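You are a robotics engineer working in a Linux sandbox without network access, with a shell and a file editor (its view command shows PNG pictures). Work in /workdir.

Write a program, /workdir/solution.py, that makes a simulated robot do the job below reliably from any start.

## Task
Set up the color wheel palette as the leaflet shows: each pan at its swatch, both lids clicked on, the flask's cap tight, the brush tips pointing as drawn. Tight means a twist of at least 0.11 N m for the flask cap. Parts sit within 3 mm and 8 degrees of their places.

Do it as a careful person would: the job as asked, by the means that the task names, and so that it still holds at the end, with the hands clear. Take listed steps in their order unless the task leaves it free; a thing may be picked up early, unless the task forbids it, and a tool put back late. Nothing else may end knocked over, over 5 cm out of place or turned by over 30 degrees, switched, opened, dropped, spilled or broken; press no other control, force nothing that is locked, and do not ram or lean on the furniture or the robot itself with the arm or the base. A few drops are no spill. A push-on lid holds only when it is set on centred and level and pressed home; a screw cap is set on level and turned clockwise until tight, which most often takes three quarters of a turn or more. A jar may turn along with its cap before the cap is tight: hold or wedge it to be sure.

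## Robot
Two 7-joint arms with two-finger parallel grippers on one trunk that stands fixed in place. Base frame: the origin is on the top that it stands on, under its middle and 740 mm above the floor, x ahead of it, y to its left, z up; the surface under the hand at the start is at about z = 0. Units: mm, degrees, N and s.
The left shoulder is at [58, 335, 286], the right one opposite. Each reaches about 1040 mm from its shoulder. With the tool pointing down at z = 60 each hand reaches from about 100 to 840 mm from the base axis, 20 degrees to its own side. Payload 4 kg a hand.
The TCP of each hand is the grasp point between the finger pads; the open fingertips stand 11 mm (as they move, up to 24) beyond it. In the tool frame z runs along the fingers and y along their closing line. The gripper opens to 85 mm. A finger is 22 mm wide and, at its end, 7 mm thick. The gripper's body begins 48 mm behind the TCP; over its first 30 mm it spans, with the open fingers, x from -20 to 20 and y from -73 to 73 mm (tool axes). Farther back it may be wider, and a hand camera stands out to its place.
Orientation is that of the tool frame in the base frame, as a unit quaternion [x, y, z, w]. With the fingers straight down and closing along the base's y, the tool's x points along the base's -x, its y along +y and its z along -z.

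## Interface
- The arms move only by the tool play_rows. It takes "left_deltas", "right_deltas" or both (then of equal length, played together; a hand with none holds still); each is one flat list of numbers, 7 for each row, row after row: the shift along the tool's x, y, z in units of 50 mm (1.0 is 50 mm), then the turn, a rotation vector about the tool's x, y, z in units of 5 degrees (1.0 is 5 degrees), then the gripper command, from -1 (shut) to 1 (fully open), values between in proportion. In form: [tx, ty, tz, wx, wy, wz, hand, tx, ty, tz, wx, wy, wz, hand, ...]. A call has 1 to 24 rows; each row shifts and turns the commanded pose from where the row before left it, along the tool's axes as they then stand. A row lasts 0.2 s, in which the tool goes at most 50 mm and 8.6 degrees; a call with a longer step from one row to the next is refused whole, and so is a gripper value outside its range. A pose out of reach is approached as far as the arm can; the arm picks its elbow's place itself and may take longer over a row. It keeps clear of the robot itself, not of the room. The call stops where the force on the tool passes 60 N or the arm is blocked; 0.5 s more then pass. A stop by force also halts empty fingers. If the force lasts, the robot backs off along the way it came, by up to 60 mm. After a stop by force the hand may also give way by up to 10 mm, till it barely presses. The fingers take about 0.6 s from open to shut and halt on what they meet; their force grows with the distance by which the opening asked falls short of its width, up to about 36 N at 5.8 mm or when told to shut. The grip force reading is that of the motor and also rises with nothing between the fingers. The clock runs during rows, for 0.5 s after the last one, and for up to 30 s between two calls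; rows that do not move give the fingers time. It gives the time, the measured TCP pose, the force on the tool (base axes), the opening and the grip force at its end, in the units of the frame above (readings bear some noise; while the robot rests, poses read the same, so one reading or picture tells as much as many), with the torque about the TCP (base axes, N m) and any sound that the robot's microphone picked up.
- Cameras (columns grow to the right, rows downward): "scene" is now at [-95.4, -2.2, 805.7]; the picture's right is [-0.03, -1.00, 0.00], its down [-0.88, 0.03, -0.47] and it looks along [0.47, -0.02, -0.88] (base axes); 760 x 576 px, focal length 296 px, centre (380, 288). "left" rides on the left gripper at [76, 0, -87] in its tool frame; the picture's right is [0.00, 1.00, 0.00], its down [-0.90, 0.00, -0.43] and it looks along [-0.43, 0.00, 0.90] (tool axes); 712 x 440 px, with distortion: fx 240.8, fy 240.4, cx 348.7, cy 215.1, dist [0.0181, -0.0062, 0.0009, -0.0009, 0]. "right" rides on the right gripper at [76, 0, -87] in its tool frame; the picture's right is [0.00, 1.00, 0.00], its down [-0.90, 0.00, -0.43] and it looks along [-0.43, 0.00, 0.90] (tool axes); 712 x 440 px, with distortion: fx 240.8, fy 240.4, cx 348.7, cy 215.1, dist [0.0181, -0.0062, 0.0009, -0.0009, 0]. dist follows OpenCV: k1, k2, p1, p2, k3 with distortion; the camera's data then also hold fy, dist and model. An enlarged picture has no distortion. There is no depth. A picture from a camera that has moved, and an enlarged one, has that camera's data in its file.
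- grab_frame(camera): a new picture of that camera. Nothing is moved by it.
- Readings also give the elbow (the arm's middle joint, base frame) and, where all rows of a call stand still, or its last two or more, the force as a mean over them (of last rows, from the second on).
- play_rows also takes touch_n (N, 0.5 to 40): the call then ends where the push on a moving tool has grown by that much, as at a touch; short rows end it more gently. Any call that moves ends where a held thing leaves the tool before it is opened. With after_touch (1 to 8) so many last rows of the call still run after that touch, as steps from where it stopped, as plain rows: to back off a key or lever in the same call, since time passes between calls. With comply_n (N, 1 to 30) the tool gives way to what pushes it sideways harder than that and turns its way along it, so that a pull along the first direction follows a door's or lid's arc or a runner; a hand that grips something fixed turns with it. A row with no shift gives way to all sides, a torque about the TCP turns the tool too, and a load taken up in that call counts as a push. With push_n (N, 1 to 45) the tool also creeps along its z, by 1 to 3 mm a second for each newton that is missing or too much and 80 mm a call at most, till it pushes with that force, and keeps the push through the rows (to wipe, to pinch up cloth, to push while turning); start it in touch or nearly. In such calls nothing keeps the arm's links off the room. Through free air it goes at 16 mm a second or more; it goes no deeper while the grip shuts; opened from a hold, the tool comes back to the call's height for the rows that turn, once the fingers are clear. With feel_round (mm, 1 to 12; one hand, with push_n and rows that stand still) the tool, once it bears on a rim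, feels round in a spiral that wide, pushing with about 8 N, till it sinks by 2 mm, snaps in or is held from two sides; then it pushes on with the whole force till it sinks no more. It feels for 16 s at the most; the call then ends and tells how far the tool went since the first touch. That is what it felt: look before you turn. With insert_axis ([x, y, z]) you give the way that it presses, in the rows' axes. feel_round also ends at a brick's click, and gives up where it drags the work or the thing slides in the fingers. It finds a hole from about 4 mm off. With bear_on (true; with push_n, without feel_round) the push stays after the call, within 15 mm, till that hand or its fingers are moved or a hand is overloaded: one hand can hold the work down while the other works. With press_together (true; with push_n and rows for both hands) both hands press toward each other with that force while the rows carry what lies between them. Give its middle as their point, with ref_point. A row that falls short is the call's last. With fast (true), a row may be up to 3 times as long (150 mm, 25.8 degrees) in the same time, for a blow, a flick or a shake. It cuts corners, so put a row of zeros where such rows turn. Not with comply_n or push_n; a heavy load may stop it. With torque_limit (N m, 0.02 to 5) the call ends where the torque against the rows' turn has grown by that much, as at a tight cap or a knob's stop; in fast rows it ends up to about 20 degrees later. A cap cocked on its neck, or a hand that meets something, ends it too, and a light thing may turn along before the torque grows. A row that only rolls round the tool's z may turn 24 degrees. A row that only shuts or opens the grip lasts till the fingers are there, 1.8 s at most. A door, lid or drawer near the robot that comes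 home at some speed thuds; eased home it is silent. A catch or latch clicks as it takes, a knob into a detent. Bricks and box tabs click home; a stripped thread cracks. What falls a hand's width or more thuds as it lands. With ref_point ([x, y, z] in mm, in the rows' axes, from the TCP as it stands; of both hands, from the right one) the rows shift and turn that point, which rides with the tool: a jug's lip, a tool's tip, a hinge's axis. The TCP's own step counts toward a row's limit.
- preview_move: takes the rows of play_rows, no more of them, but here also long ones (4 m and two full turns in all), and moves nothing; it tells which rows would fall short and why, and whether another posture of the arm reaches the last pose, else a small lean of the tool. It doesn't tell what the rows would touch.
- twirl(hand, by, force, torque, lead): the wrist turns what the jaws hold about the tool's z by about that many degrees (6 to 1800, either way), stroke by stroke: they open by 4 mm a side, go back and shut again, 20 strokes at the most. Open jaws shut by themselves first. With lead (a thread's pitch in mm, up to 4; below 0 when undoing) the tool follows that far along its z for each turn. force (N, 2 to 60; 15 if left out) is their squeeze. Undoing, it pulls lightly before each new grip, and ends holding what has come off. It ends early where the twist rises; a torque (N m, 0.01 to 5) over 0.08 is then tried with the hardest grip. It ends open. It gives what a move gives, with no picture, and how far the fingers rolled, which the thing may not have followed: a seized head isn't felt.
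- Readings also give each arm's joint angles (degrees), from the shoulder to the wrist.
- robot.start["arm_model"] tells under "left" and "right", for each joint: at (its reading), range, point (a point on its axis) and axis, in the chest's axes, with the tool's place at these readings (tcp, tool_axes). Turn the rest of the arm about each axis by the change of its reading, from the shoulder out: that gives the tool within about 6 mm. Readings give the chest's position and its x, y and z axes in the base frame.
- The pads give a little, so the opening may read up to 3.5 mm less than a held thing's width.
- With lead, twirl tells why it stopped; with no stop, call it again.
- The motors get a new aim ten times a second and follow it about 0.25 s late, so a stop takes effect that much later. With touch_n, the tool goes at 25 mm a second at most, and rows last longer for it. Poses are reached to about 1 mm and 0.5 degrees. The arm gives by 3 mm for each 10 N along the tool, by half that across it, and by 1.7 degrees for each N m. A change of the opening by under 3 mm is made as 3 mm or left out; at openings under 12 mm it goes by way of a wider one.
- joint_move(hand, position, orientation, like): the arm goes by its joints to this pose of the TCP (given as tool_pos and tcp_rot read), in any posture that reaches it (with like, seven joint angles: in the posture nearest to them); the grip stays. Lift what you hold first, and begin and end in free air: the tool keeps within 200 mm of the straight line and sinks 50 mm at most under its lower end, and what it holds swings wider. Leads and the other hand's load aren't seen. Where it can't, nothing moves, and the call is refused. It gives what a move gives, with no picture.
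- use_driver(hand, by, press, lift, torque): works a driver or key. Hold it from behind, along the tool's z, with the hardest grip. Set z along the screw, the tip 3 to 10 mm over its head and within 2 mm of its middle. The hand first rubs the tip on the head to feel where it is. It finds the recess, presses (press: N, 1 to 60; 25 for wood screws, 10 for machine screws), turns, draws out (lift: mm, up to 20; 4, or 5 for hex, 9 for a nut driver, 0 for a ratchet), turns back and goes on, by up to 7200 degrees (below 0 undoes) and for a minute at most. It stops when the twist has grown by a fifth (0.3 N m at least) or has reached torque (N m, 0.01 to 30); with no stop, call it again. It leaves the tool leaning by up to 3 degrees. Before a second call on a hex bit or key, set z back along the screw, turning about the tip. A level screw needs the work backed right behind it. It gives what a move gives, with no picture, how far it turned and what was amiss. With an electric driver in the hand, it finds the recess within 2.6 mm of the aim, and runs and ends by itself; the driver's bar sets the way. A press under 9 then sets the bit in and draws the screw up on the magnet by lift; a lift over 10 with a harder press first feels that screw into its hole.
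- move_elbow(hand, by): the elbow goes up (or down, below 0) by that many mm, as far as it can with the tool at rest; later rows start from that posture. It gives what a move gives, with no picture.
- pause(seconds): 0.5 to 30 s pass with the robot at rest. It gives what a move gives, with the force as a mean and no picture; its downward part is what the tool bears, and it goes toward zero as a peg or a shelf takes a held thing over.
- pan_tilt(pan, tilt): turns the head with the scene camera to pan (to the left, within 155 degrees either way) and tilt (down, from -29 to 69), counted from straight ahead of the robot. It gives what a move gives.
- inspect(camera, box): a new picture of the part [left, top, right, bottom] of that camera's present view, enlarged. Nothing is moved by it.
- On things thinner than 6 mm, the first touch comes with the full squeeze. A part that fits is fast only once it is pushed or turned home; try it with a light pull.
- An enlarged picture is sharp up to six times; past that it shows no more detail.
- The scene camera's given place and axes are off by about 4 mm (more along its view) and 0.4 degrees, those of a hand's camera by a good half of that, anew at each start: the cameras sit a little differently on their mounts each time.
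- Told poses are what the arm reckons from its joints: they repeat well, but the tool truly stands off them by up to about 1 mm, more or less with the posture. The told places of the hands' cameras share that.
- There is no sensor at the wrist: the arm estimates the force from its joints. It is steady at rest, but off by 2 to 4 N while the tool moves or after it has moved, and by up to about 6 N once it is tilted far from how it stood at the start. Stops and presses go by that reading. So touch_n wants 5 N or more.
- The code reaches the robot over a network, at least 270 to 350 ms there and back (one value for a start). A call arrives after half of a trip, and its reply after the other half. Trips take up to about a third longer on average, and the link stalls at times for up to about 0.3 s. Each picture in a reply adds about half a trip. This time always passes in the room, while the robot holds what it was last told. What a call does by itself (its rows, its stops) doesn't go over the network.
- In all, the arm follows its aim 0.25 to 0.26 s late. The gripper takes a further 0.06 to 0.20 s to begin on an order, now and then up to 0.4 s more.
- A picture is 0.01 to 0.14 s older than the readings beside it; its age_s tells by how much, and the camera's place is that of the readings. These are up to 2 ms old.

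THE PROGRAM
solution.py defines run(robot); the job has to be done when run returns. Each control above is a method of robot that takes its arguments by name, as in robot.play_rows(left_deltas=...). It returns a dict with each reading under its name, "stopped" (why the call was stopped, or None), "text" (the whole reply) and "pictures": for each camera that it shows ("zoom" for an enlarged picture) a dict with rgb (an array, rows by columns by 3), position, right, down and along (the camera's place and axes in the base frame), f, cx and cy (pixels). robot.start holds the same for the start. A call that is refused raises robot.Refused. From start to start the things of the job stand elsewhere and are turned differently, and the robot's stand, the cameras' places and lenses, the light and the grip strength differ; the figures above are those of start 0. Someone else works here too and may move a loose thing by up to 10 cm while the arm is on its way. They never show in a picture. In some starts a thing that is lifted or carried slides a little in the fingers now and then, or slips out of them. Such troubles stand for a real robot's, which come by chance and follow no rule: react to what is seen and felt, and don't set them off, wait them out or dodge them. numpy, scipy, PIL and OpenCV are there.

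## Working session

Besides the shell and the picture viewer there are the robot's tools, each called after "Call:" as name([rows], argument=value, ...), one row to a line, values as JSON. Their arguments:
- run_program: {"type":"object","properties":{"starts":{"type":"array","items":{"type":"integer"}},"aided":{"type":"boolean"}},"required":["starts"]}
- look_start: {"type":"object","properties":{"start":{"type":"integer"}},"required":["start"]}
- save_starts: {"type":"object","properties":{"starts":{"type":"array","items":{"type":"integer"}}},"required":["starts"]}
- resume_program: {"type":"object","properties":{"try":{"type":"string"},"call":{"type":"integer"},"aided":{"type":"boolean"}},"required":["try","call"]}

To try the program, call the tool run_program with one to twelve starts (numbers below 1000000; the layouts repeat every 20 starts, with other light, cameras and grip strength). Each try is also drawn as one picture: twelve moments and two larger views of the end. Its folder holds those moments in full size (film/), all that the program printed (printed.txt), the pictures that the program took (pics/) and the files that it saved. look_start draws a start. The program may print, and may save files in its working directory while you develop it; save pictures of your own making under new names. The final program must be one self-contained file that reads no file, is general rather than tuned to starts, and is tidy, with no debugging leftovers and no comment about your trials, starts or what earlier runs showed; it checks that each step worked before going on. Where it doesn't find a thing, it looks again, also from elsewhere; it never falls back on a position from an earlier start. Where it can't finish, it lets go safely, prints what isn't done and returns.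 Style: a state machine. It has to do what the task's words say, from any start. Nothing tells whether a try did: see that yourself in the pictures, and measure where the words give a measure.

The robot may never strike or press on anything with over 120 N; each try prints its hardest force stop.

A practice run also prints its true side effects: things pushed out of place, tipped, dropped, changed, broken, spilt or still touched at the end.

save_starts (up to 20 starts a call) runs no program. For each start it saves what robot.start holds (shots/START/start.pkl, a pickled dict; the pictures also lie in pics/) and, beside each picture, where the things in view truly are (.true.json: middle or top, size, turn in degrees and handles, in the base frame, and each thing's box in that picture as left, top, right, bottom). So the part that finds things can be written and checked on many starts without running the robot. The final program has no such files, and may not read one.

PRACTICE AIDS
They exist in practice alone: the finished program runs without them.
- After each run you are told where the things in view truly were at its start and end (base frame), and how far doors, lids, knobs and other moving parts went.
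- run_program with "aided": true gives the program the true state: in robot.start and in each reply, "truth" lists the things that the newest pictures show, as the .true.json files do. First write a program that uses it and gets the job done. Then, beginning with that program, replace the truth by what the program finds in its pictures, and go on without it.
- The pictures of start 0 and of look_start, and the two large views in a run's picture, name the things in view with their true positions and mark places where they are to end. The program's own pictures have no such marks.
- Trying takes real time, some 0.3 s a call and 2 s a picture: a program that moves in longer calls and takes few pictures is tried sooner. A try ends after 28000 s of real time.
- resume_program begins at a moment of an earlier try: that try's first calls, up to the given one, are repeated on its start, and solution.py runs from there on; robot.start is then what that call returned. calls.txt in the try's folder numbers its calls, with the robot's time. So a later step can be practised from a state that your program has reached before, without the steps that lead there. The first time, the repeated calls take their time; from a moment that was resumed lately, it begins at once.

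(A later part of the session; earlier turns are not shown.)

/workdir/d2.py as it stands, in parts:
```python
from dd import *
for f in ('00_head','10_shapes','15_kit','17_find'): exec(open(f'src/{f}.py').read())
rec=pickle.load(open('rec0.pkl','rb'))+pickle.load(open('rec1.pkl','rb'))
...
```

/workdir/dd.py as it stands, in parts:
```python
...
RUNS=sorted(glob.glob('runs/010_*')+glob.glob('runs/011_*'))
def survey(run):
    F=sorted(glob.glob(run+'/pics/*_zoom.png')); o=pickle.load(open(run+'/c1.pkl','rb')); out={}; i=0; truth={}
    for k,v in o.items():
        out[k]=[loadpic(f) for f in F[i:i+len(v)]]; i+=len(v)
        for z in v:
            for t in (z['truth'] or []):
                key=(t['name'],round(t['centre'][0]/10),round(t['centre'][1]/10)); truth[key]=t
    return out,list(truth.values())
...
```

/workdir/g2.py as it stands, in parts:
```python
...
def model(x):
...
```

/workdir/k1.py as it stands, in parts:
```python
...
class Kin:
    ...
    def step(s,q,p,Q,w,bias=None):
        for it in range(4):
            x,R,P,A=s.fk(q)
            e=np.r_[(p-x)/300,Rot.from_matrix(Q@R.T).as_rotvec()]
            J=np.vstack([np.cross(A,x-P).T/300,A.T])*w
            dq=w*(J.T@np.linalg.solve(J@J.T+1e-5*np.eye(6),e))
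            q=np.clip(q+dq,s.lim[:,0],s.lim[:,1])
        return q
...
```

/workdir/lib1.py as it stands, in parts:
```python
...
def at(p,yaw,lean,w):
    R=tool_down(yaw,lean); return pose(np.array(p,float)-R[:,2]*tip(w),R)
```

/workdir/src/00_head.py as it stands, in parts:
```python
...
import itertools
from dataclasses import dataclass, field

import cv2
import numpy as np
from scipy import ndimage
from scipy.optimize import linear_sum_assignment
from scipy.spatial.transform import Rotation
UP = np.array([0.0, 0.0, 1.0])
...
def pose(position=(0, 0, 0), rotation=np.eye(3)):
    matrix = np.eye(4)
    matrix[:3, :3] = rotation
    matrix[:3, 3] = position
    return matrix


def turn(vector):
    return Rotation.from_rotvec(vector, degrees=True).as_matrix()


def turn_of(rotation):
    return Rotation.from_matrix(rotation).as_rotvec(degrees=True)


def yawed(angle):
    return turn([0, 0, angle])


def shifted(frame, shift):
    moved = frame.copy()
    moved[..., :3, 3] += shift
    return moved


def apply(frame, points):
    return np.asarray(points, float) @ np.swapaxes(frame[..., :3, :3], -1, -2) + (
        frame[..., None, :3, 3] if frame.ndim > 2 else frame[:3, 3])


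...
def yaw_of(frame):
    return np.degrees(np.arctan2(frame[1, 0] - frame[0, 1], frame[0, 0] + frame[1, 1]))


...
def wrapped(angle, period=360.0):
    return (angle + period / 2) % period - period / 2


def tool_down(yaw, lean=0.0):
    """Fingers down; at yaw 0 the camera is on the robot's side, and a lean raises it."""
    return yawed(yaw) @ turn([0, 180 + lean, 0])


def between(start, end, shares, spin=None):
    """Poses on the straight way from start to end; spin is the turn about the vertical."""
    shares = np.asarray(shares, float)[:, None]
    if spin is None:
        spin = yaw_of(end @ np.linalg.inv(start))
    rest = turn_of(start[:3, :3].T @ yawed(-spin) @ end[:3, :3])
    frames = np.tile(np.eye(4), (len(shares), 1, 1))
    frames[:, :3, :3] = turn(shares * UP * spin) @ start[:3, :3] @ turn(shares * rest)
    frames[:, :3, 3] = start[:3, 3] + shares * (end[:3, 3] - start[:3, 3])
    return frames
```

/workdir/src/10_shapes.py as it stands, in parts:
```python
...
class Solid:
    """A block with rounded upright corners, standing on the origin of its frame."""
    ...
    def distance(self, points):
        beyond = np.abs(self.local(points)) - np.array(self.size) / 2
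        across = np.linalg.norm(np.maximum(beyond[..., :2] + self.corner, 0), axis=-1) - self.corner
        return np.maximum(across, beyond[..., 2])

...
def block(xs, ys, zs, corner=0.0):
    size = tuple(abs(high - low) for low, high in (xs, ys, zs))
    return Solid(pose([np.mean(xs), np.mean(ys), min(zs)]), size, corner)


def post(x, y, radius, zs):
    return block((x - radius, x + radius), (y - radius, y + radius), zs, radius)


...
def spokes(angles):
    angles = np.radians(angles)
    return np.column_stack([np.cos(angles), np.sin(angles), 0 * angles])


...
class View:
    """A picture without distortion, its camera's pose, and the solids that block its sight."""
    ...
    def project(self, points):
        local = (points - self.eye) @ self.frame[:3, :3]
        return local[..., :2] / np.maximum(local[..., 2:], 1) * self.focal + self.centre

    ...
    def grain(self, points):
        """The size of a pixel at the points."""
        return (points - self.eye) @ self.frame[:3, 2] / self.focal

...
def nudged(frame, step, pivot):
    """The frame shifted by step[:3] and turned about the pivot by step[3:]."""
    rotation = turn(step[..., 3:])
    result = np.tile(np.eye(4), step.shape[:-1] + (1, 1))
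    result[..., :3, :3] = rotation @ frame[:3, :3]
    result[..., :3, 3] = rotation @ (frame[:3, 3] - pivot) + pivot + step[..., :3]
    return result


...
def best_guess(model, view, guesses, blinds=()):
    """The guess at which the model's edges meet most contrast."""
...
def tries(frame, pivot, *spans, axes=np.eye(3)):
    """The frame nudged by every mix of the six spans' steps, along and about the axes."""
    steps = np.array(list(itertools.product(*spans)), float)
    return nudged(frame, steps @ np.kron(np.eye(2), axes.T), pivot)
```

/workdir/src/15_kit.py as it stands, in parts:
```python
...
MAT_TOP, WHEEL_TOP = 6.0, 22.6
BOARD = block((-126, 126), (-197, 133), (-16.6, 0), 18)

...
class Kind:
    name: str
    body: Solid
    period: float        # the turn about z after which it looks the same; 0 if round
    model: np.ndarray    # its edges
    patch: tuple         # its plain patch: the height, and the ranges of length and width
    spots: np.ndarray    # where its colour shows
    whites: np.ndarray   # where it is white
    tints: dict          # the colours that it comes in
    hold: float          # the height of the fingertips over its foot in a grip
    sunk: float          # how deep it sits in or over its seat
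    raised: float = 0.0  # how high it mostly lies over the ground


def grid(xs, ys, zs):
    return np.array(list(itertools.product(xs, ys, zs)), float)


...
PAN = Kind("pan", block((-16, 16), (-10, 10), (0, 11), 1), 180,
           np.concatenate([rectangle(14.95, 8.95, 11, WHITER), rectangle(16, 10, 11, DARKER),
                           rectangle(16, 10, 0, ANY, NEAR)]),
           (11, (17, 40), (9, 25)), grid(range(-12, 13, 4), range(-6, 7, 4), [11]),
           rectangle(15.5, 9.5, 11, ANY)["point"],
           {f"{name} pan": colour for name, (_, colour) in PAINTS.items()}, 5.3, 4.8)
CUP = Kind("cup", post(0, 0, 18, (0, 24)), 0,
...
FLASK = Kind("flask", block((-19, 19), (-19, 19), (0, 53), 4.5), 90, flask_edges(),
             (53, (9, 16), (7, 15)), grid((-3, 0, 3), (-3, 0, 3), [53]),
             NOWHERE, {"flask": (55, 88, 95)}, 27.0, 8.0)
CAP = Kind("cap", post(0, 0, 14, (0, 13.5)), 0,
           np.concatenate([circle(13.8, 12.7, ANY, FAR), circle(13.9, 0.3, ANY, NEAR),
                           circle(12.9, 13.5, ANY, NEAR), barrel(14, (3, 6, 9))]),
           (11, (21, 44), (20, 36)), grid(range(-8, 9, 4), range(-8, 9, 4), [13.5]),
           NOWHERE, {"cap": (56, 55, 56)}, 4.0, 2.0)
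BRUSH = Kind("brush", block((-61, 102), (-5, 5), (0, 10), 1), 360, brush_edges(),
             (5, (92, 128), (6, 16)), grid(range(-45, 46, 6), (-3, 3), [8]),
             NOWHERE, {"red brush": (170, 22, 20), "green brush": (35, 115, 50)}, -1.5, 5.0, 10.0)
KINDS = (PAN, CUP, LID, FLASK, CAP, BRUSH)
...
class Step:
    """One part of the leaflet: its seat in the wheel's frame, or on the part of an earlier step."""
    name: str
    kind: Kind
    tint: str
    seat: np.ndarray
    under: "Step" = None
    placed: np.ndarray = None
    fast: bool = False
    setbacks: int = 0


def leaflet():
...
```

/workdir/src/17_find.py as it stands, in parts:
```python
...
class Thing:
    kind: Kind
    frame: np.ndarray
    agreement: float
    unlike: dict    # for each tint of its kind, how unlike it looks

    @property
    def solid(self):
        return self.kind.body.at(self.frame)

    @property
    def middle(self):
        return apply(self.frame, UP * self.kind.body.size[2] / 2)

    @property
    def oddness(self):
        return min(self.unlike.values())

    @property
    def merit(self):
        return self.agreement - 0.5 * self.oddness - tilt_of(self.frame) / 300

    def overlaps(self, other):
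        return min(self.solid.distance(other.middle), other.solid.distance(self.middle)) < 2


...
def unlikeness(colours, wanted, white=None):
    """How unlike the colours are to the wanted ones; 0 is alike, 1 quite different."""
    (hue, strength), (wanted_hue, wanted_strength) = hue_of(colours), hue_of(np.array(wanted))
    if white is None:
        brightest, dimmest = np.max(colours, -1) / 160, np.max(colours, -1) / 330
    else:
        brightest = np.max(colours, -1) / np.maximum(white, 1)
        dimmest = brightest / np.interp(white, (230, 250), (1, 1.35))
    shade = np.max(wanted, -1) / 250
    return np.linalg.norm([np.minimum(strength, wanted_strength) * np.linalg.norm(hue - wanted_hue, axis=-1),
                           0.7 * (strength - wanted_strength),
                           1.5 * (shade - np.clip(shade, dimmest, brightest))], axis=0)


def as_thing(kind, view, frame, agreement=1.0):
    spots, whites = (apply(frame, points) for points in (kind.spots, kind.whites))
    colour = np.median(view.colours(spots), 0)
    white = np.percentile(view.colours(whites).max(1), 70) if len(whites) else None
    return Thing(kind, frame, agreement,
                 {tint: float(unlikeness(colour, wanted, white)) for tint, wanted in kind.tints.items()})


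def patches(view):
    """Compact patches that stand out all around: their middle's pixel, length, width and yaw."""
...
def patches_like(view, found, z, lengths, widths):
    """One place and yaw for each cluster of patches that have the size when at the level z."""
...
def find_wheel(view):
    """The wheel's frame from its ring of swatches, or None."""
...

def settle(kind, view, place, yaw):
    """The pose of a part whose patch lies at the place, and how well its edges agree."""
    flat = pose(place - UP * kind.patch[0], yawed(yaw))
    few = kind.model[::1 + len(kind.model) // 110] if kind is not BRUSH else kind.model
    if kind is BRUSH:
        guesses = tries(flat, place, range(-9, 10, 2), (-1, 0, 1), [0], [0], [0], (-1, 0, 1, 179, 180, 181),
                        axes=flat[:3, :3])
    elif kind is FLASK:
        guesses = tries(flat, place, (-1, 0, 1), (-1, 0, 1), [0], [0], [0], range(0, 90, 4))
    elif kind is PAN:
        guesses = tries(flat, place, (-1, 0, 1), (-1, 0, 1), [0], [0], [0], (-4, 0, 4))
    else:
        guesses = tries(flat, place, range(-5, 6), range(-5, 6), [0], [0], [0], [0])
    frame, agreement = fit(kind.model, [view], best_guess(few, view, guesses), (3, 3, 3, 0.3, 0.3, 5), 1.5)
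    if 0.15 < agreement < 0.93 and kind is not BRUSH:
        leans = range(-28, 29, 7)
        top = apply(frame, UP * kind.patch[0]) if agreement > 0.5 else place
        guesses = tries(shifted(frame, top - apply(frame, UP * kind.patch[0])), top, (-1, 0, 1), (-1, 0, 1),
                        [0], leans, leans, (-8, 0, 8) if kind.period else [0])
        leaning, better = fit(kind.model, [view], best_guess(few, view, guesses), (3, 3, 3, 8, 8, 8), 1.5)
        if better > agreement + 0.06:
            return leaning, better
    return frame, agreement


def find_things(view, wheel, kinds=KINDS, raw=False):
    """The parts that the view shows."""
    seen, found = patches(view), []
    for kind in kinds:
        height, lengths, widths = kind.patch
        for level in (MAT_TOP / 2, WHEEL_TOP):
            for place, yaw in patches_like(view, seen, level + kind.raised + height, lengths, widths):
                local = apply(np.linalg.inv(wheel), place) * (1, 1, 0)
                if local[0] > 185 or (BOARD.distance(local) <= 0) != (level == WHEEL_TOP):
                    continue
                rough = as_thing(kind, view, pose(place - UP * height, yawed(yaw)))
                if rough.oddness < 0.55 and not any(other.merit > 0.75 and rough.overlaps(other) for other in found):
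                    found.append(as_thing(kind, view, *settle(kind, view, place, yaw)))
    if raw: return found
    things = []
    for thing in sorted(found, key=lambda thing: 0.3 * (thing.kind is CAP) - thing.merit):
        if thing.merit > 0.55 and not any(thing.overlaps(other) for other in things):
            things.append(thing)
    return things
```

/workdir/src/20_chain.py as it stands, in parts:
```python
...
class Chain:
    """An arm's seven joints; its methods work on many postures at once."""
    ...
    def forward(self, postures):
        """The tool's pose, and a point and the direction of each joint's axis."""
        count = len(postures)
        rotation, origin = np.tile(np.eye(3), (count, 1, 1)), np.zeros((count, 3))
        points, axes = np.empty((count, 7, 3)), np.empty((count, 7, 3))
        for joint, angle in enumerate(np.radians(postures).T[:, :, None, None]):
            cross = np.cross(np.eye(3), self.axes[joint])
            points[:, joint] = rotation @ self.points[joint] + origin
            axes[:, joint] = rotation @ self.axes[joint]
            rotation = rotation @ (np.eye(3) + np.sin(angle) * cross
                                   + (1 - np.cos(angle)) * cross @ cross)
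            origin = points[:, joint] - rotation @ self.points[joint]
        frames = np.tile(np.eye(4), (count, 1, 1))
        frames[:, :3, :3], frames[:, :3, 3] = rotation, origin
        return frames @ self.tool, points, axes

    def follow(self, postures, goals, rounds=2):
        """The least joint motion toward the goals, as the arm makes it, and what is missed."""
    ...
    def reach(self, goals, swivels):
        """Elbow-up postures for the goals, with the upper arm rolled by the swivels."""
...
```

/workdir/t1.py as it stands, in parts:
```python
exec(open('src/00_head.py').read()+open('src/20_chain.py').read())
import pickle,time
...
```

```bash
cd /workdir && python3 - <<'E'
s=open('src/00_head.py').read()
s=s.replace("from dataclasses import dataclass, field\n","from dataclasses import dataclass\nfrom enum import Enum, auto\n").replace("import linear_sum_assignment","import least_squares, linear_sum_assignment").replace("import numpy as np\n","import numpy as np\nfrom numpy.linalg import inv, norm\n")
s=s.replace('''def tool_down(''','''def angle_between(first, second):
    cosine = ((first[..., :3, :3] * second[..., :3, :3]).sum((-1, -2)) - 1) / 2
    return np.degrees(np.arccos(np.clip(cosine, -1, 1)))


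def tool_down(''')
s=s.replace('''def between(start, end, shares, spin=None):
    """Poses on the straight way from start to end; spin is the turn about the vertical."""
    shares = np.asarray(shares, float)[:, None]
    if spin is None:
        spin = yaw_of(end @ np.linalg.inv(start))
    rest = turn_of(start[:3, :3].T @ yawed(-spin) @ end[:3, :3])
    frames = np.tile(np.eye(4), (len(shares), 1, 1))
    frames[:, :3, :3] = turn(shares * UP * spin) @ start[:3, :3] @ turn(shares * rest)
''','''def between(start, end, shares, spin=0.0):
    """Poses on the straight way from start to end, turning about the vertical by about spin."""
    shares = np.asarray(shares, float)[:, None]
    spin += wrapped(yaw_of(end @ inv(start)) - spin)
    rest = turn_of(start[:3, :3].T @ yawed(-spin) @ end[:3, :3])
    frames = np.tile(np.eye(4), (len(shares), 1, 1))
    frames[:, :3, :3] = turn(shares * UP * spin) @ start[:3, :3] @ turn(shares * rest)
''')
s=s.replace('''def yawed(angle):
    return turn([0, 0, angle])
''','''def yawed(angle):
    return turn(np.multiply.outer(angle, UP))
''')
s=s.replace('''    matrix = np.eye(4)
    matrix[:3, :3] = rotation
    matrix[:3, 3] = position
''','''    count = np.broadcast_shapes(np.shape(position)[:-1], np.shape(rotation)[:-2])
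    matrix = np.tile(np.eye(4), (*count, 1, 1))
    matrix[..., :3, :3], matrix[..., :3, 3] = rotation, position
''')
s=s.replace('''    frames = np.tile(np.eye(4), (len(shares), 1, 1))
    frames[:, :3, :3] = turn(shares * UP * spin) @ start[:3, :3] @ turn(shares * rest)
    frames[:, :3, 3] = start[:3, 3] + shares * (end[:3, 3] - start[:3, 3])
    return frames
''','''    return pose(start[:3, 3] + shares * (end[:3, 3] - start[:3, 3]),
                turn(shares * UP * spin) @ start[:3, :3] @ turn(shares * rest))
''')
s=s.replace("np.arctan2(frame[1, 0] - frame[0, 1], frame[0, 0] + frame[1, 1])","np.arctan2(frame[..., 1, 0] - frame[..., 0, 1], frame[..., 0, 0] + frame[..., 1, 1])")
open('src/00_head.py','w').write(s)
import re
for f in ('00_head','10_shapes','15_kit','17_find','20_chain'):
    s=open(f'src/{f}.py').read().replace('np.linalg.inv(','inv(').replace('np.linalg.norm(','norm(')
    s=s.replace('''    result = np.tile(np.eye(4), step.shape[:-1] + (1, 1))
    result[..., :3, :3] = rotation @ frame[:3, :3]
    result[..., :3, 3] = rotation @ (frame[:3, 3] - pivot) + pivot + step[..., :3]
    return result
''','''    return pose(rotation @ (frame[:3, 3] - pivot) + pivot + step[..., :3], rotation @ frame[:3, :3])
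''').replace('''        frames = np.tile(np.eye(4), (count, 1, 1))
        frames[:, :3, :3], frames[:, :3, 3] = rotation, origin
        return frames @ self.tool, points, axes''','''        return pose(origin, rotation) @ self.tool, points, axes''')
    open(f'src/{f}.py','w').write(s)

s=open('src/17_find.py').read()
a=s.index('def settle(')
s=s[:a]+'''def settle(kind, view, near, scope=1, others=()):
    """The part that lies within scope of the pose near, level or leaning; others are more views of it."""
    few = kind.model[::1 if kind is BRUSH else 1 + len(kind.model) // 110]
    place, steps = apply(near, UP * kind.patch[0]), range(-scope, scope + 1)
    flat = pose(place - UP * kind.patch[0], yawed(yaw_of(near)))
    guesses = tries(flat, place, np.multiply(steps, 2 if kind is BRUSH else 1), steps, [0], [0], [0], kind.yaws,
                    axes=flat[:3, :3])
    views, axes = [view, *others], flat[:3, :3]
    frame, agreement = fit(kind.model, views, best_guess(few, view, guesses), (3, 3, 5, 0.1, 0.3, 5), 1.5, axes)
    if 0.15 < agreement < 0.95:
        start = shifted(frame, place - apply(frame, UP * kind.patch[0])) if agreement < 0.5 else frame
        pitches, rolls = range(-28, 29, 7), [0] if kind is BRUSH else range(-28, 29, 7)
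        guesses = tries(start, apply(start, UP * kind.patch[0]), (-1, 0, 1), (-1, 0, 1), [0], rolls, pitches,
                        (-8, 0, 8) if kind in (PAN, FLASK) else [0], axes=axes)
        level = agreement + 0.05
        for guess in (near, best_guess(few, view, guesses)):
            leaning, better = fit(kind.model, views, guess, (3, 3, 5, 0.1 if kind is BRUSH else 8, 8, 8), 1.5, axes)
            if better > max(level, agreement):
                frame, agreement = leaning, better
    return as_thing(kind, view, frame, agreement)


def find_things(view, wheel):
    """The parts that the view shows on this side of the leaflets."""
    seen, found = patches(view), []
    for kind, level in itertools.product(KINDS, (MAT_TOP / 2, WHEEL_TOP)):
        height, lengths, widths = kind.patch
        for place, yaw in patches_like(view, seen, level + kind.raised + height, lengths, widths):
            local = apply(inv(wheel), place) * (1, 1, 0)
            if local[0] > LEAFLET_FOOT or (BOARD.distance(local) <= 0) != (level == WHEEL_TOP):
                continue
            rough = as_thing(kind, view, pose(place - UP * height, yawed(yaw)))
            if rough.oddness < 0.55 and not any(other.merit > 0.75 and rough.overlaps(other) for other in found):
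                thing = settle(kind, view, rough.frame, 1 if kind in (PAN, FLASK) else 5)
                if thing.merit > (0.62 if level == WHEEL_TOP else 0.54):
                    found.append(thing)
    things = []
    for thing in sorted(found, key=lambda thing: 0.3 * (thing.kind is CAP) - thing.merit):
        if not any(thing.overlaps(other) for other in things):
            things.append(thing)
    return things


def lens_mount(views, wheels):
    """How the camera sits off its told place, from the wheel as several of its views have it."""
    marks = 90 * spokes([0, 90, 180, 270])

    def misses(values):
        mount = pose(values[:3], turn(values[3:6]))
        true = apply(pose([*values[6:8], WHEEL_TOP], yawed(values[8])), marks)
        seen = [apply(view.told @ mount @ inv(view.frame) @ wheel, marks) for view, wheel in zip(views, wheels)]
        return np.append(seen - true, values[:6] * np.repeat([0.1, 1], 3))

    solved = least_squares(misses, [0, 0, 0, 0, 0, 0, *wheels[0][:2, 3], yaw_of(wheels[0])])
    return pose(solved.x[:3], turn(solved.x[3:6])), np.abs(solved.fun).max()
'''
s=s.replace("    unlike: dict    # for each tint of its kind, how unlike it looks\n","    unlike: dict    # for each tint of its kind, how unlike it looks\n    grain: float    # the size of a pixel on it\n")
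s=s.replace("for tint, wanted in kind.tints.items()})","for tint, wanted in kind.tints.items()},\n                 float(view.grain(frame[:3, 3])))")
open('src/17_find.py','w').write(s)

s=open('src/15_kit.py').read()
s=s.replace("BOARD = block(","LEAFLET_FOOT = 185.0    # how far behind the wheel's middle the leaflets begin\nBOARD = block(")
s=s.replace("""    raised: float = 0.0  # how high it mostly lies over the ground
""","""    yaws: tuple = (0,)   # the turns to try on its patch's direction
    raised: float = 0.0  # how high it mostly lies over the ground
""")
s=s.replace("5.3, 4.8)","4.3, 4.8, (-4, 0, 4))").replace("27.0, 8.0)","27.0, 8.0, range(-44, 45, 4))").replace("-1.5, 5.0, 10.0)","-4.0, 6.0,\n             (-1, 0, 1, 179, 180, 181), 10.0)")
s=s.replace("""    setbacks: int = 0
""","""    setbacks: int = 0
    lost: bool = False
""")
open('src/15_kit.py','w').write(s)
E
cat > src/30_robot.py <<'E'


# ------------------------------------------------------------------ the robot

class Setback(Exception):
    """A move or a check did not work out."""


def tip_reach(opening):
    """How far the fingertips stand beyond the TCP."""
    return float(np.interp(opening, [20, 32, 44, 60, 85], [24, 23.2, 21.8, 18.5, 10.7]))


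def fingers(opening):
    tip, half = tip_reach(opening), opening / 2
    return [block((-x, x), (side * (half + inner), side * (half + outer)), (tip - top, tip - bottom))
            for x, inner, outer, bottom, top in ((11, 0, 7, 0, 38), (11, 3, 14, 7, 38), (14, 0, 34, 36, 72))
            for side in (-1, 1)]


PALM = block((-20, 20), (-73, 73), (-78, -48))
WRIST = np.vstack([solid.skin(18) for solid in (
    PALM, post(0, 0, 40, (-140, -78)), block((60, 96), (-16, 16), (-115, -80)),
    block((-57, -28), (-25, 25), (-130, -86)), block((-46, 72), (-46, 46), (-165, -140)),
    post(0, 0, 48, (-300, -165)))])
TRUNK = [post(0, 0, 60, (0, 80)), block((0, 80), (-32, 32), (0, 80)), post(0, 0, 35, (0, 800)),
         post(60, 333, 48, (0, 340)), post(60, -333, 48, (0, 340))]
SWIVELS = (-55, -30, -80)
TRAVEL_HEIGHT = 140.0    # of the fingertips; a move by the joints may sink 50 under it


def clearance(tools, opening, solids):
    """The hand's least distance from the solids; the wrist is given some more room."""
    skin = np.vstack([solid.skin(6) for solid in fingers(opening)])
    points = apply(np.reshape(tools, (-1, 4, 4)), np.vstack([skin, WRIST]))
    extra = np.repeat([0, 7], [len(skin), len(WRIST)])
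    return min((solid.distance(points) - extra).min() for solid in solids)


class Camera:
    """Takes enlarged pictures, alone or joined to one view."""

    def __init__(self, robot, name):
        self.robot, self.name, self.mount = robot, name, np.eye(4)
        self.whole = View([robot.start["pictures"][name]])

    def look(self, frame, points, tiles=(1, 1), blinds=()):
        """A view of the points, for which the camera stands at frame."""
        self.whole.frame = frame
        size, tiles = self.whole.size, np.array(tiles)
        pixels = np.clip(self.whole.project(points), 0, size)
        stride = 0.96 * (tiles - 1) + 1
        tile = size * min(max(1 / 6, *(np.ptp(pixels, axis=0) / stride / size)), *(1 / stride))
        corner = np.clip((pixels.min(0) + pixels.max(0) - tile * stride) / 2, 0, size - tile * stride)
        pictures = []
        for index in itertools.product(*map(range, tiles)):
            low = corner + 0.96 * tile * index
            box = [*np.floor(low), *np.minimum(np.floor(low) + np.round(tile), size)]
            pictures.append(self.robot.inspect(camera=self.name, box=list(map(int, box)))["pictures"]["zoom"])
        return View(pictures, self.mount, blinds)


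def around(place, radius):
    return place + radius * spokes(range(0, 360, 30))


class Arm:
    """An arm with its hand and camera. It keeps the commanded pose, on which rows build."""

    def __init__(self, robot, side):
        self.robot, self.side, self.sign, self.reply = robot, side, 1 if side == "left" else -1, robot.start
        chest = pose(robot.start["chest position"], np.transpose(robot.start["chest axes"]))
        self.chain = Chain(robot.start["arm_model"][side], chest)
        self.camera = Camera(robot, side)
        self.lens = inv(self.tool) @ self.camera.whole.told
        self.aim, self.opening, self.holds = self.tool, 85.0, None
        self.home = pose([350, self.sign * 500, 280], tool_down(self.sign * 30))

    def read(self, name):
        return self.reply[f"{self.side}_{name}"]

    @property
    def tool(self):
        return pose(self.read("tool_pos"), Rotation.from_quat(self.read("tcp_rot")).as_matrix())

    @property
    def tip(self):
        return apply(self.tool, UP * tip_reach(self.read("width")))

    def look(self, points, tiles=(1, 1)):
        blinds = [solid.at(self.tool) for solid in (*fingers(self.read("width")), PALM)]
        return self.camera.look(self.tool @ self.lens, points, tiles, blinds)

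    def play(self, frames, **options):
        """Moves through the poses; tells whether a touch ended it."""
        self.heard = ""
        for first in range(0, len(frames), 24):
            chunk = frames[first:first + 24]
            steps = inv([self.aim, *chunk[:-1]]) @ chunk
            rows = np.column_stack([steps[:, :3, 3] / 50, turn_of(steps[:, :3, :3]) / 5,
                                    np.full(len(chunk), self.opening / 42.5 - 1)])
            self.reply = self.robot.play_rows(**{f"{self.side}_deltas": rows.ravel().tolist()}, **options)
            self.heard += str(self.reply.get("heard") or "")
            stopped, short = self.reply["stopped"], "out of reach" in self.reply["text"]
            self.aim = self.tool if stopped or short else chunk[-1]
            if self.holds and self.read("width") < self.holds - 5:
                self.holds = None
                raise Setback("it slipped out of the fingers")
            if stopped and "as much as was asked" in stopped:
                return True
            if stopped or short:
                raise Setback(stopped or "a pose is out of reach")
        return False

    def line(self, *goals, step=25.0, spin=0.0, **options):
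        """Moves straight from goal to goal, turning by about spin on the way to the last."""
        frames = [self.aim]
        for goal in goals:
            twist = spin if goal is goals[-1] else 0.0
            angle = np.hypot(twist, angle_between(frames[-1], goal))
            count = int(max(norm(goal[:3, 3] - frames[-1][:3, 3]) / step, angle / 7)) + 1
            frames.extend(between(frames[-1], goal, np.arange(1, count + 1) / count, twist))
        return self.play(np.array(frames[1:]), **options)

    def true_to(self, goal):
        """The pose to command for the goal, given how the tool now stands off its command."""
        return shifted(goal, (self.aim - self.tool)[:3, 3] * (1, 1, 0))

    def grip(self, opening):
        self.opening, self.holds = float(np.clip(opening, 0, 85)), None
        self.play(self.aim[None])

    def rise(self, height=TRAVEL_HEIGHT):
        if self.tip[2] < height - 3:
            self.line(shifted(self.aim, UP * (height - self.tip[2])), step=35)

    def travel(self, goals, solids, postures=None):
        """Goes by the joints to the handiest of the goals that it can reach on a clear way."""
        self.rise()
        goals = np.reshape(goals, (-1, 4, 4))
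        if postures is None:
            postures, missed = self.chain.reach(np.repeat(goals, len(SWIVELS), 0), np.tile(SWIVELS, len(goals)))
            postures = postures[missed < 1]
        for _ in range(2):
            now = np.array(self.read("joint angles"))
            slack = self.chain.slack(postures)
            cost = np.abs(postures - now).max(1) + 8 * np.maximum(25 - slack, 0)
            for posture in postures[[index for index in np.argsort(cost)[:6] if slack[index] > 1]]:
                way = self.chain.forward(np.linspace(now, posture, 14))[0]
                if clearance(way[1:], self.read("width"), solids) > 5 and self.swing(way[-1], posture):
                    return
            self.line(shifted(self.aim, UP * max(300 - self.aim[2, 3], 40)), step=35)
        raise Setback("there is no clear way for the arm")

    def swing(self, goal, posture):
        try:
            self.reply = self.robot.joint_move(hand=self.side, position=goal[:3, 3].tolist(), like=posture.tolist(),
                                               orientation=Rotation.from_matrix(goal[:3, :3]).as_quat().tolist())
        except self.robot.Refused:
            return False
        self.aim = self.tool
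        if self.reply["stopped"]:
            raise Setback(self.reply["stopped"])
        return True

    def park(self, solids):
        if norm(self.tool[:3, 3] - self.home[:3, 3]) > 20:
            self.travel(self.home, solids)
E
cat > src/40_plan.py <<'E'


# ------------------------------------------------------------------ planning a move

@dataclass
class Plan:
    arm: Arm
    grasp: np.ndarray      # the tool in the part's frame
    width: float           # of the part, between the pads
    opening: float         # of the fingers on their way to it
    posture: np.ndarray    # of the arm where it looks at the part
    twist: np.ndarray      # the part in its seat's frame
    spin: float            # the turn about the vertical on the way there
    detour: float          # the share of the way that is gone before it turns


def backed(tools, height):
    """The tool drawn back along its own axis by the given height."""
    return shifted(tools, tools[..., :3, 2] / tools[..., 2:3, 2] * np.asarray(height)[..., None])


def lookouts(tools):
    return backed(tools, TRAVEL_HEIGHT + 24 - tools[..., 2, 3])


def grasps(thing, ground):
    """The ways to take a part by its sides, each with the part's width there and a cost."""
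    kind, size = thing.kind, thing.kind.body.size
    lowest = ground if kind is BRUSH else apply(thing.frame, kind.body.skin(6))[:, 2].min()
    found = []
    for yaw, lean in itertools.product(range(0, 360, 180 if kind is BRUSH else 90 if kind.period else 20),
                                       (0, 10, 20, 30, 40, -10, -20)):
        width, axes = size[0 if yaw % 180 == 90 else 1], tool_down(yaw, lean)
        corners = grid((-11, 11), (-width / 2 - 12, width / 2 + 12), [0]) @ axes.T
        height = max(kind.hold, (lowest + 1.3 - apply(thing.frame, corners)[:, 2].min()) / thing.frame[2, 2])
        if kind is not BRUSH:
            height = max(height, 1.3 - corners[:, 2].min())
        if height < (4 if kind is BRUSH else size[2] - 2):
            cost = abs(lean) * (3 if kind in (CAP, BRUSH) else 0.8) + 12 * (width > size[1]) + 2 * (height - kind.hold)
            found.append((pose(UP * height - axes[:, 2] * tip_reach(width), axes), width, cost))
    return [np.array(column) for column in zip(*found)]


def carry_way(starts, ends, spins, detours, share):
    """The tool when that share of the way is gone; its lean changes evenly, its yaw after the detour."""
    rest = turn_of(np.swapaxes(starts[..., :3, :3], -1, -2) @ yawed(-spins) @ ends[..., :3, :3])
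    turned = np.clip((share - detours) / (1 - detours), 0, 1)
    gone = np.asarray(np.minimum(share / (1 - detours), 1))[..., None]
    return pose(starts[..., :3, 3] + gone * (ends - starts)[..., :3, 3],
                yawed(spins * turned) @ starts[..., :3, :3] @ turn(gone * rest))


def plan_move(arms, thing, seat, ground, height, solids, shunned):
    """The easiest way to bring the thing to its seat, with its foot carried at the height."""
    kind = thing.kind
    holds, widths, hold_costs = grasps(thing, ground)
    twists = pose(rotation=yawed(np.arange(0, 360, kind.period or 30)))
    options = []
    for arm in arms:
        if arm.sign * thing.frame[1, 3] < -220:
            continue
        chain = arm.chain
        hold, swivel = np.indices((len(holds), len(SWIVELS))).reshape(2, -1)
        picks = thing.frame @ holds[hold]
        postures, missed = chain.reach(picks, np.take(SWIVELS, swivel))
        looking, missed_there = chain.follow(postures, lookouts(picks), 5)
        slack = np.minimum(chain.slack(postures), chain.slack(looking))
        good = np.flatnonzero((np.maximum(missed, missed_there) < 1) & (slack > 4))
        pick, twist, laps, detour = grid(good, range(len(twists)), range(4))[:, [0, 1, 2, 2]].astype(int).T
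        places = seat @ twists[twist] @ holds[hold[pick]]
        spins = wrapped(yaw_of(places @ inv(picks[pick])))
        spins, detours = spins - 360 * np.sign(spins) * (laps % 2), 0.5 * (detour // 2)
        useful = np.abs(spins) < (270 if kind.period else 130)
        pick, twist, places, spins, detours = (each[useful] for each in (pick, twist, places, spins, detours))
        if not len(pick):
            continue
        starts = shifted(picks[pick], UP * (height - thing.frame[2, 3]))
        ends = shifted(places, UP * (height - seat[2, 3]))
        moving, slack = postures[pick], slack[pick]
        for goals in (*(carry_way(starts, ends, spins, detours, share) for share in np.linspace(0, 1, 13)), places):
            moving, missed = chain.follow(moving, goals, 3)
            slack = np.minimum(slack, np.where(missed < 3, chain.slack(moving), -1))
        costs = (hold_costs[hold[pick]] + 1.5 * np.maximum(22 - slack, 0) + 0.04 * np.abs(spins) + 6 * detours
                 + 0.02 * np.abs(looking[pick] - arm.read("joint angles")).max(1) + 2 * (swivel[pick] > 0)
                 + 20 * (arm.sign * (thing.frame[1, 3] - seat[1, 3]) < 0))
        for other, tool in shunned:
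            costs += 40 * (other is arm) * (angle_between(picks[pick], tool) < 25)
        options += [(costs[n], Plan(arm, holds[hold[pick[n]]], widths[hold[pick[n]]], 0, looking[pick[n]],
                                    twists[twist[n]], spins[n], detours[n]), starts[n], ends[n])
                    for n in np.flatnonzero(slack > 4)]
    return roomiest(sorted(options, key=lambda option: option[0]), thing, seat, solids)


def roomiest(options, thing, seat, solids):
    """Of the options in the order of their cost, the best when the room for the hand counts too."""
    known = {}

    def room(tool, opening):
        key = (np.round(tool, 2) + 0).tobytes(), opening
        if key not in known:
            known[key] = clearance(tool, opening, solids)
        return known[key]

    best, least = None, np.inf
    for cost, plan, start, end in options:
        if cost >= least:
            break
        pick, place = thing.frame @ plan.grasp, seat @ plan.twist @ plan.grasp
        plan.opening = plan.width + (14 if room(pick, plan.width + 14) > 3 else 8)
        rooms = np.array([room(pick, plan.opening), room(place, plan.width + 7), room(lookouts(pick), plan.opening)])
        cost += 6 * np.maximum(4 - rooms, 0).sum()
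        if cost < least and rooms.min() > 0.3:
            way = [carry_way(start, end, plan.spin, plan.detour, share) for share in np.linspace(0, 1, 7)]
            if clearance(way, plan.width, solids) > 0.3:
                best, least = plan, cost
    return best
E
cat > p1.py <<'E'
from dd import *
import time,sys
for f in ('00_head','10_shapes','15_kit','17_find','20_chain','30_robot','40_plan'): exec(open(f'src/{f}.py').read())
class R: pass
for r in RUNS[int(sys.argv[1])::2]:
    n=int(r[-2:])%20; rb=R(); rb.start=pickle.load(open(f'shots/{n}/start.pkl','rb')); arms=[Arm(rb,s) for s in ('left','right')]
    o,t=survey(r); v=View(o['scene']); W=find_wheel(v); F=find_things(v,W)
    for k in ('left2','right2'):
        if k in o: F+=[x for x in find_things(View(o[k]),W) if not any(norm(x.middle-y.middle)<25 for y in F)]
    fixed=TRUNK+[BOARD.at(W),Solid(W@pose([LEAFLET_FOOT+10,0,-WHEEL_TOP],turn([0,28,0])),(20,1400,310))]
    placed=[]; out=''; t0=time.time()
    for st in leaflet():
        c=[x for x in F if x.kind is st.kind and x.unlike[st.tint]<.45 and x.unlike[st.tint]<=x.oddness+.01]
        seat=W@(st.under.seat@st.seat if st.under else st.seat)
        if not c: out+=' [%s missing]'%st.name; continue
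        th=c[0]; F.remove(th)
        p=plan_move(arms,th,seat,6,max(50,seat[2,3]+20,75*(st.kind is not PAN)),fixed+placed+[x.solid for x in F],[])
        placed.append(st.kind.body.at(seat))
        if p is None: out+=' [%s NONE %s]'%(st.name,th.frame[:3,3].round()); continue
        lean=np.degrees(np.arcsin(p.grasp[2,0]))
        if abs(lean)>1 or p.width==32 or p.opening-p.width<10 or p.detour or (p.arm.side=='left')!=(st.kind is PAN): out+=' %s%s:%s l%.0f w%.0f/%.0f s%.0f%s;'%(st.name[:5],th.frame[:2,3].astype(int),p.arm.side[0],lean,p.width,p.opening,p.spin,'d'*int(p.detour*2))
    print(r[-2:],len(F),'%.0fs'%(time.time()-t0),out,flush=True)
E
export OMP_NUM_THREADS=1 OPENBLAS_NUM_THREADS=1; (python3 p1.py 0 > d0.txt 2>&1 & python3 p1.py 1 > d1.txt 2>&1; wait); cat d0.txt d1.txt
```

```text
20 0 4s  ochre[240 250]:l l10 w20/34 s-34; lemon[295 285]:l l10 w20/34 s5; turqu[239 198]:l l10 w20/34 s-35; viole[203 372]:l l30 w32/46 s-52; rose [349 193]:l l-0 w20/28 s-4; umber[240 303]:l l20 w20/34 s86; left [ 240 -216]:r l10 w36/50 s30; right[ 154 -300]:r l40 w36/50 s-39; right[ 308 -279]:r l10 w42/56 s-8; [green brush NONE [ 486. -231.   10.]]
22 0 4s  ochre[243 302]:l l-20 w20/34 s-33; turqu[243 249]:l l-10 w20/34 s-35; viole[280 427]:l l-10 w20/34 s47; umber[220 392]:l l-10 w32/46 s-44; left [ 113 -160]:r l20 w36/50 s-73; right[ 108 -252]:r l40 w36/50 s-71; right[ 322 -262]:r l10 w42/56 s-13; [green brush NONE [ 493. -188.   13.]]
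24 0 3s  ochre[250 241]:l l10 w20/34 s-33; turqu[249 189]:l l10 w20/34 s-35; left [ 243 -228]:r l10 w36/50 s-74; right[ 208 -299]:r l20 w36/50 s12; right[ 296 -398]:r l10 w42/56 s13; [green brush NONE [ 491. -247.   16.]]
26 0 4s  scarl[413 233]:l l-0 w32/40 s-84; ochre[202 341]:l l40 w20/34 s-24; lemon[298 303]:l l10 w20/34 s-4; turqu[237 252]:l l20 w20/34 s-35; viole[298 354]:l l10 w20/34 s36; umber[223 420]:l l20 w32/46 s-3; left [ 100 -231]:r l30 w36/50 s-101; right[ 286 -337]:r l10 w36/50 s18; [green brush NONE [ 485. -180.   11.]]
28 0 3s  orang[418 159]:l l-0 w20/28 s-80; ochre[241 167]:l l10 w20/34 s-35; umber[234 286]:l l20 w32/46 s43; left [ 182 -315]:r l30 w36/50 s0; [right cup missing] left [ 296 -311]:r l-10 w42/56 s-14; right[ 277 -404]:r l-10 w42/56 s-5; [green brush NONE [ 494. -342.   11.]]
30 1 3s  ochre[192 207]:r l-0 w20/34 s-33; lemon[252 206]:l l10 w20/34 s-4; turqu[191 154]:r l-0 w20/34 s-35; viole[241 336]:l l20 w32/46 s-86; rose [327 132]:l l-0 w32/40 s50; umber[168 294]:l l30 w32/46 s-34; left [ 209 -274]:r l20 w36/50 s-39; right[ 151 -437]:r l30 w36/50 s-16; left [ 289 -273]:r l10 w42/56 s-13; right[ 234 -367]:r l20 w42/56 s-12; [green brush NONE [ 440. -279.   12.]]
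32 0 3s  ochre[240 243]:l l10 w20/34 s-33; turqu[239 190]:l l10 w20/34 s-35; viole[292 305]:l l10 w20/34 s73; rose [363 174]:l l-0 w32/46 s60; umber[241 295]:l l-20 w20/34 s-94; left [ 153 -223]:r l30 w36/50 s-41; right[ 165 -364]:r l30 w36/50 s42; left [ 311 -225]:r l-0 w42/50 s-15; [green brush NONE [ 485. -242.   14.]]
34 0 4s  ochre[235 349]:l l20 w20/34 s-34; lemon[297 348]:l l10 w20/34 s-4; turqu[236 297]:l l20 w20/34 s-35; viole[279 436]:l l-20 w20/34 s-36; umber[215 392]:l l-20 w20/34 s-106; sap g[309 300]:l l10 w20/34 s-92; left [ 164 -154]:r l10 w36/50 s-13; right[ 138 -263]:r l30 w36/50 s-10; left [ 310 -118]:r l-0 w42/50 s14; right[ 278 -285]:r l10 w42/56 s8; [green brush NONE [ 485. -133.    9.]]
36 0 3s  ochre[246 241]:l l10 w20/34 s-34; turqu[238 189]:r l-0 w20/34 s55; umber[218 301]:l l20 w20/34 s64; left [ 170 -264]:r l30 w36/50 s-39; right[ 229 -343]:r l20 w36/50 s18; left [ 300 -399]:r l10 w42/56 s-0; right[ 291 -254]:r l10 w42/56 s14; [green brush NONE [ 499. -249.   13.]]
38 0 6s  ochre[215 332]:l l-20 w20/34 s-43; lemon[280 366]:l l-10 w32/46 s-80; turqu[239 290]:l l-20 w20/34 s-35; viole[310 515]:l l-10 w20/34 s74; umber[225 383]:l l-20 w20/34 s-58; sap g[300 289]:l l-10 w20/34 s-60; right[ 156 -187]:r l20 w36/50 s-0; left [ 313 -125]:r l-0 w42/50 s15; [green brush NONE [ 489. -140.   13.]]
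45 0 4s  scarl[421  76]:l l-10 w20/28 s-12; ochre[212 158]:l l10 w20/34 s-38; viole[284 265]:l l10 w32/46 s-55; umber[175 217]:r l-0 w20/34 s-60; left [ 209 -325]:r l40 w36/50 s-74; right[ 100 -427]:r l40 w36/50 s6; left [ 303 -313]:r l-10 w42/56 s-13; [green brush NONE [ 492. -340.   11.]]
21 0 5s  ochre[185 348]:l l30 w20/34 s-33; lemon[247 347]:l l-20 w20/34 s-4; turqu[185 296]:l l30 w20/34 s-35; ultra[307 346]:l l-10 w20/34 s0; viole[249 435]:l l-10 w32/46 s-123; rose [309 295]:l l-10 w20/34 s60; [umber pan missing] sap g[246 294]:l l-20 w20/34 s-60; left [  52 -177]:l l-0 w36/50 s-11; right[ 292 -292]:r l10 w36/50 s16; right[ 241 -195]:r l10 w42/56 s-10; [green brush NONE [ 432. -137.   11.]]
23 0 4s  ochre[198 292]:l l30 w20/34 s-34; lemon[256 310]:l l-20 w20/34 s21; turqu[197 239]:l l-20 w20/34 s-35; viole[265 379]:l l-10 w20/34 s-191; umber[197 343]:l l-20 w20/34 s-94; sap g[259 239]:l l-10 w20/34 s-60; left [ 103 -172]:r l20 w36/50 s-12; right[ 100 -249]:r l40 w36/50 s-10; left [ 258 -201]:r l10 w42/56 s15; right[ 247 -324]:r l20 w42/56 s1; [green brush NONE [ 444. -191.   10.]]
25 0 3s  scarl[421  79]:l l-0 w20/28 s-13; ochre[211 161]:r l-0 w20/34 s-38; viole[283 270]:l l10 w32/46 s-55; umber[173 221]:l l-20 w20/34 s-60; left [ 207 -321]:r l40 w36/50 s-67; [right cup missing] right[ 304 -312]:r l-10 w42/50 s-6; [green brush NONE [ 493. -337.   12.]]
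27 0 5s  scarl[448 279]:l l-0 w20/28 s-31; ochre[243 348]:l l-20 w20/34 s-33; lemon[305 347]:l l-10 w20/34 s-4; turqu[244 296]:l l-20 w20/34 s-35; ultra[368 347]:l l-0 w20/28 s0; [umber pan missing] sap g[306 296]:l l-10 w20/34 s-60; left [  90 -125]:r l10 w36/50 s-12; right[ 100 -205]:l l-0 w36/50 s-12; [green brush NONE [ 491. -138.   13.]]
29 0 5s  ochre[210 350]:l l40 w32/46 s93; lemon[308 350]:l l-10 w20/34 s-4; turqu[246 299]:l l-20 w20/34 s-35; viole[309 402]:l l-10 w20/34 s37; umber[239 425]:l l-20 w20/34 s-85; sap g[309 298]:l l-10 w20/34 s-60; left [ 141 -129]:r l-10 w36/50 s15; right[ 117 -200]:l l-0 w36/50 s-11; right[ 272 -255]:r l10 w42/56 s7; [green brush NONE [ 491. -137.   11.]]
31 0 5s  ochre[242 352]:l l-20 w20/34 s-34; lemon[306 354]:l l-10 w20/34 s-4; turqu[243 300]:l l-20 w20/34 s-35; sap g[305 300]:l l-10 w20/34 s-60; left [ 159 -222]:r l30 w36/50 s-41; right[ 300 -287]:r l10 w36/50 s3; [green brush NONE [ 493. -133.   15.]]
33 0 4s  ochre[221 296]:l l-20 w32/46 s47; lemon[297 297]:l l-10 w20/34 s-4; turqu[235 246]:l l-20 w20/34 s-35; viole[191 424]:l l30 w20/34 s-32; umber[236 350]:l l-20 w20/34 s-95; left [ 133 -162]:r l20 w36/50 s-72; right[ 239 -296]:r l20 w36/50 s23; right[ 305 -244]:r l10 w42/56 s-15; [green brush NONE [ 480. -185.    9.]]
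35 0 5s  ochre[243 344]:l l30 w20/28 s-33; lemon[305 343]:l l-10 w20/34 s-4; turqu[238 301]:l l-20 w20/34 s-65; viole[304 394]:l l-10 w20/34 s36; umber[242 394]:l l-20 w20/34 s-94; sap g[306 291]:l l-10 w20/34 s-60; left [ 111 -205]:l l-0 w36/50 s-12; right[ 281 -296]:r l10 w36/50 s24; left [ 294 -118]:r l-0 w42/50 s14; [green brush NONE [ 493. -140.   13.]]
37 0 4s  ochre[246 246]:l l10 w20/34 s-34; turqu[245 192]:l l10 w20/34 s-35; viole[300 331]:l l-10 w20/34 s70; umber[131 239]:l l40 w32/46 s-5; left [ 218 -223]:r l20 w36/50 s-9; right[ 242 -323]:r l20 w36/50 s22; right[ 302 -344]:r l10 w42/56 s-12; [green brush NONE [ 493. -237.   11.]]
39 0 4s  orang[430 363]:l l-0 w32/46 s89; ochre[259 346]:l l20 w32/46 s54; lemon[307 355]:l l10 w20/34 s-4; turqu[222 324]:l l20 w32/46 s63; viole[327 423]:l l-0 w32/46 s123; umber[257 430]:l l20 w20/34 s3; sap g[307 302]:l l10 w20/34 s-60; left [ 123 -126]:r l-10 w36/50 s-14; right[ 206 -251]:r l30 w36/50 s-40; [green brush NONE [ 489. -133.   12.]]
47 0 6s  scarl[444 272]:l l10 w20/28 s-31; ochre[239 340]:l l-20 w20/34 s-33; lemon[301 340]:l l-10 w20/34 s-4; turqu[240 288]:l l-20 w20/34 s-35; umber[111 400]:l l40 w32/46 s-78; sap g[301 287]:l l-10 w20/34 s-60; left [  89 -133]:r l20 w36/50 s-73; right[ 100 -213]:l l-0 w36/50 s-11; [green brush NONE [ 488. -143.   14.]]
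```

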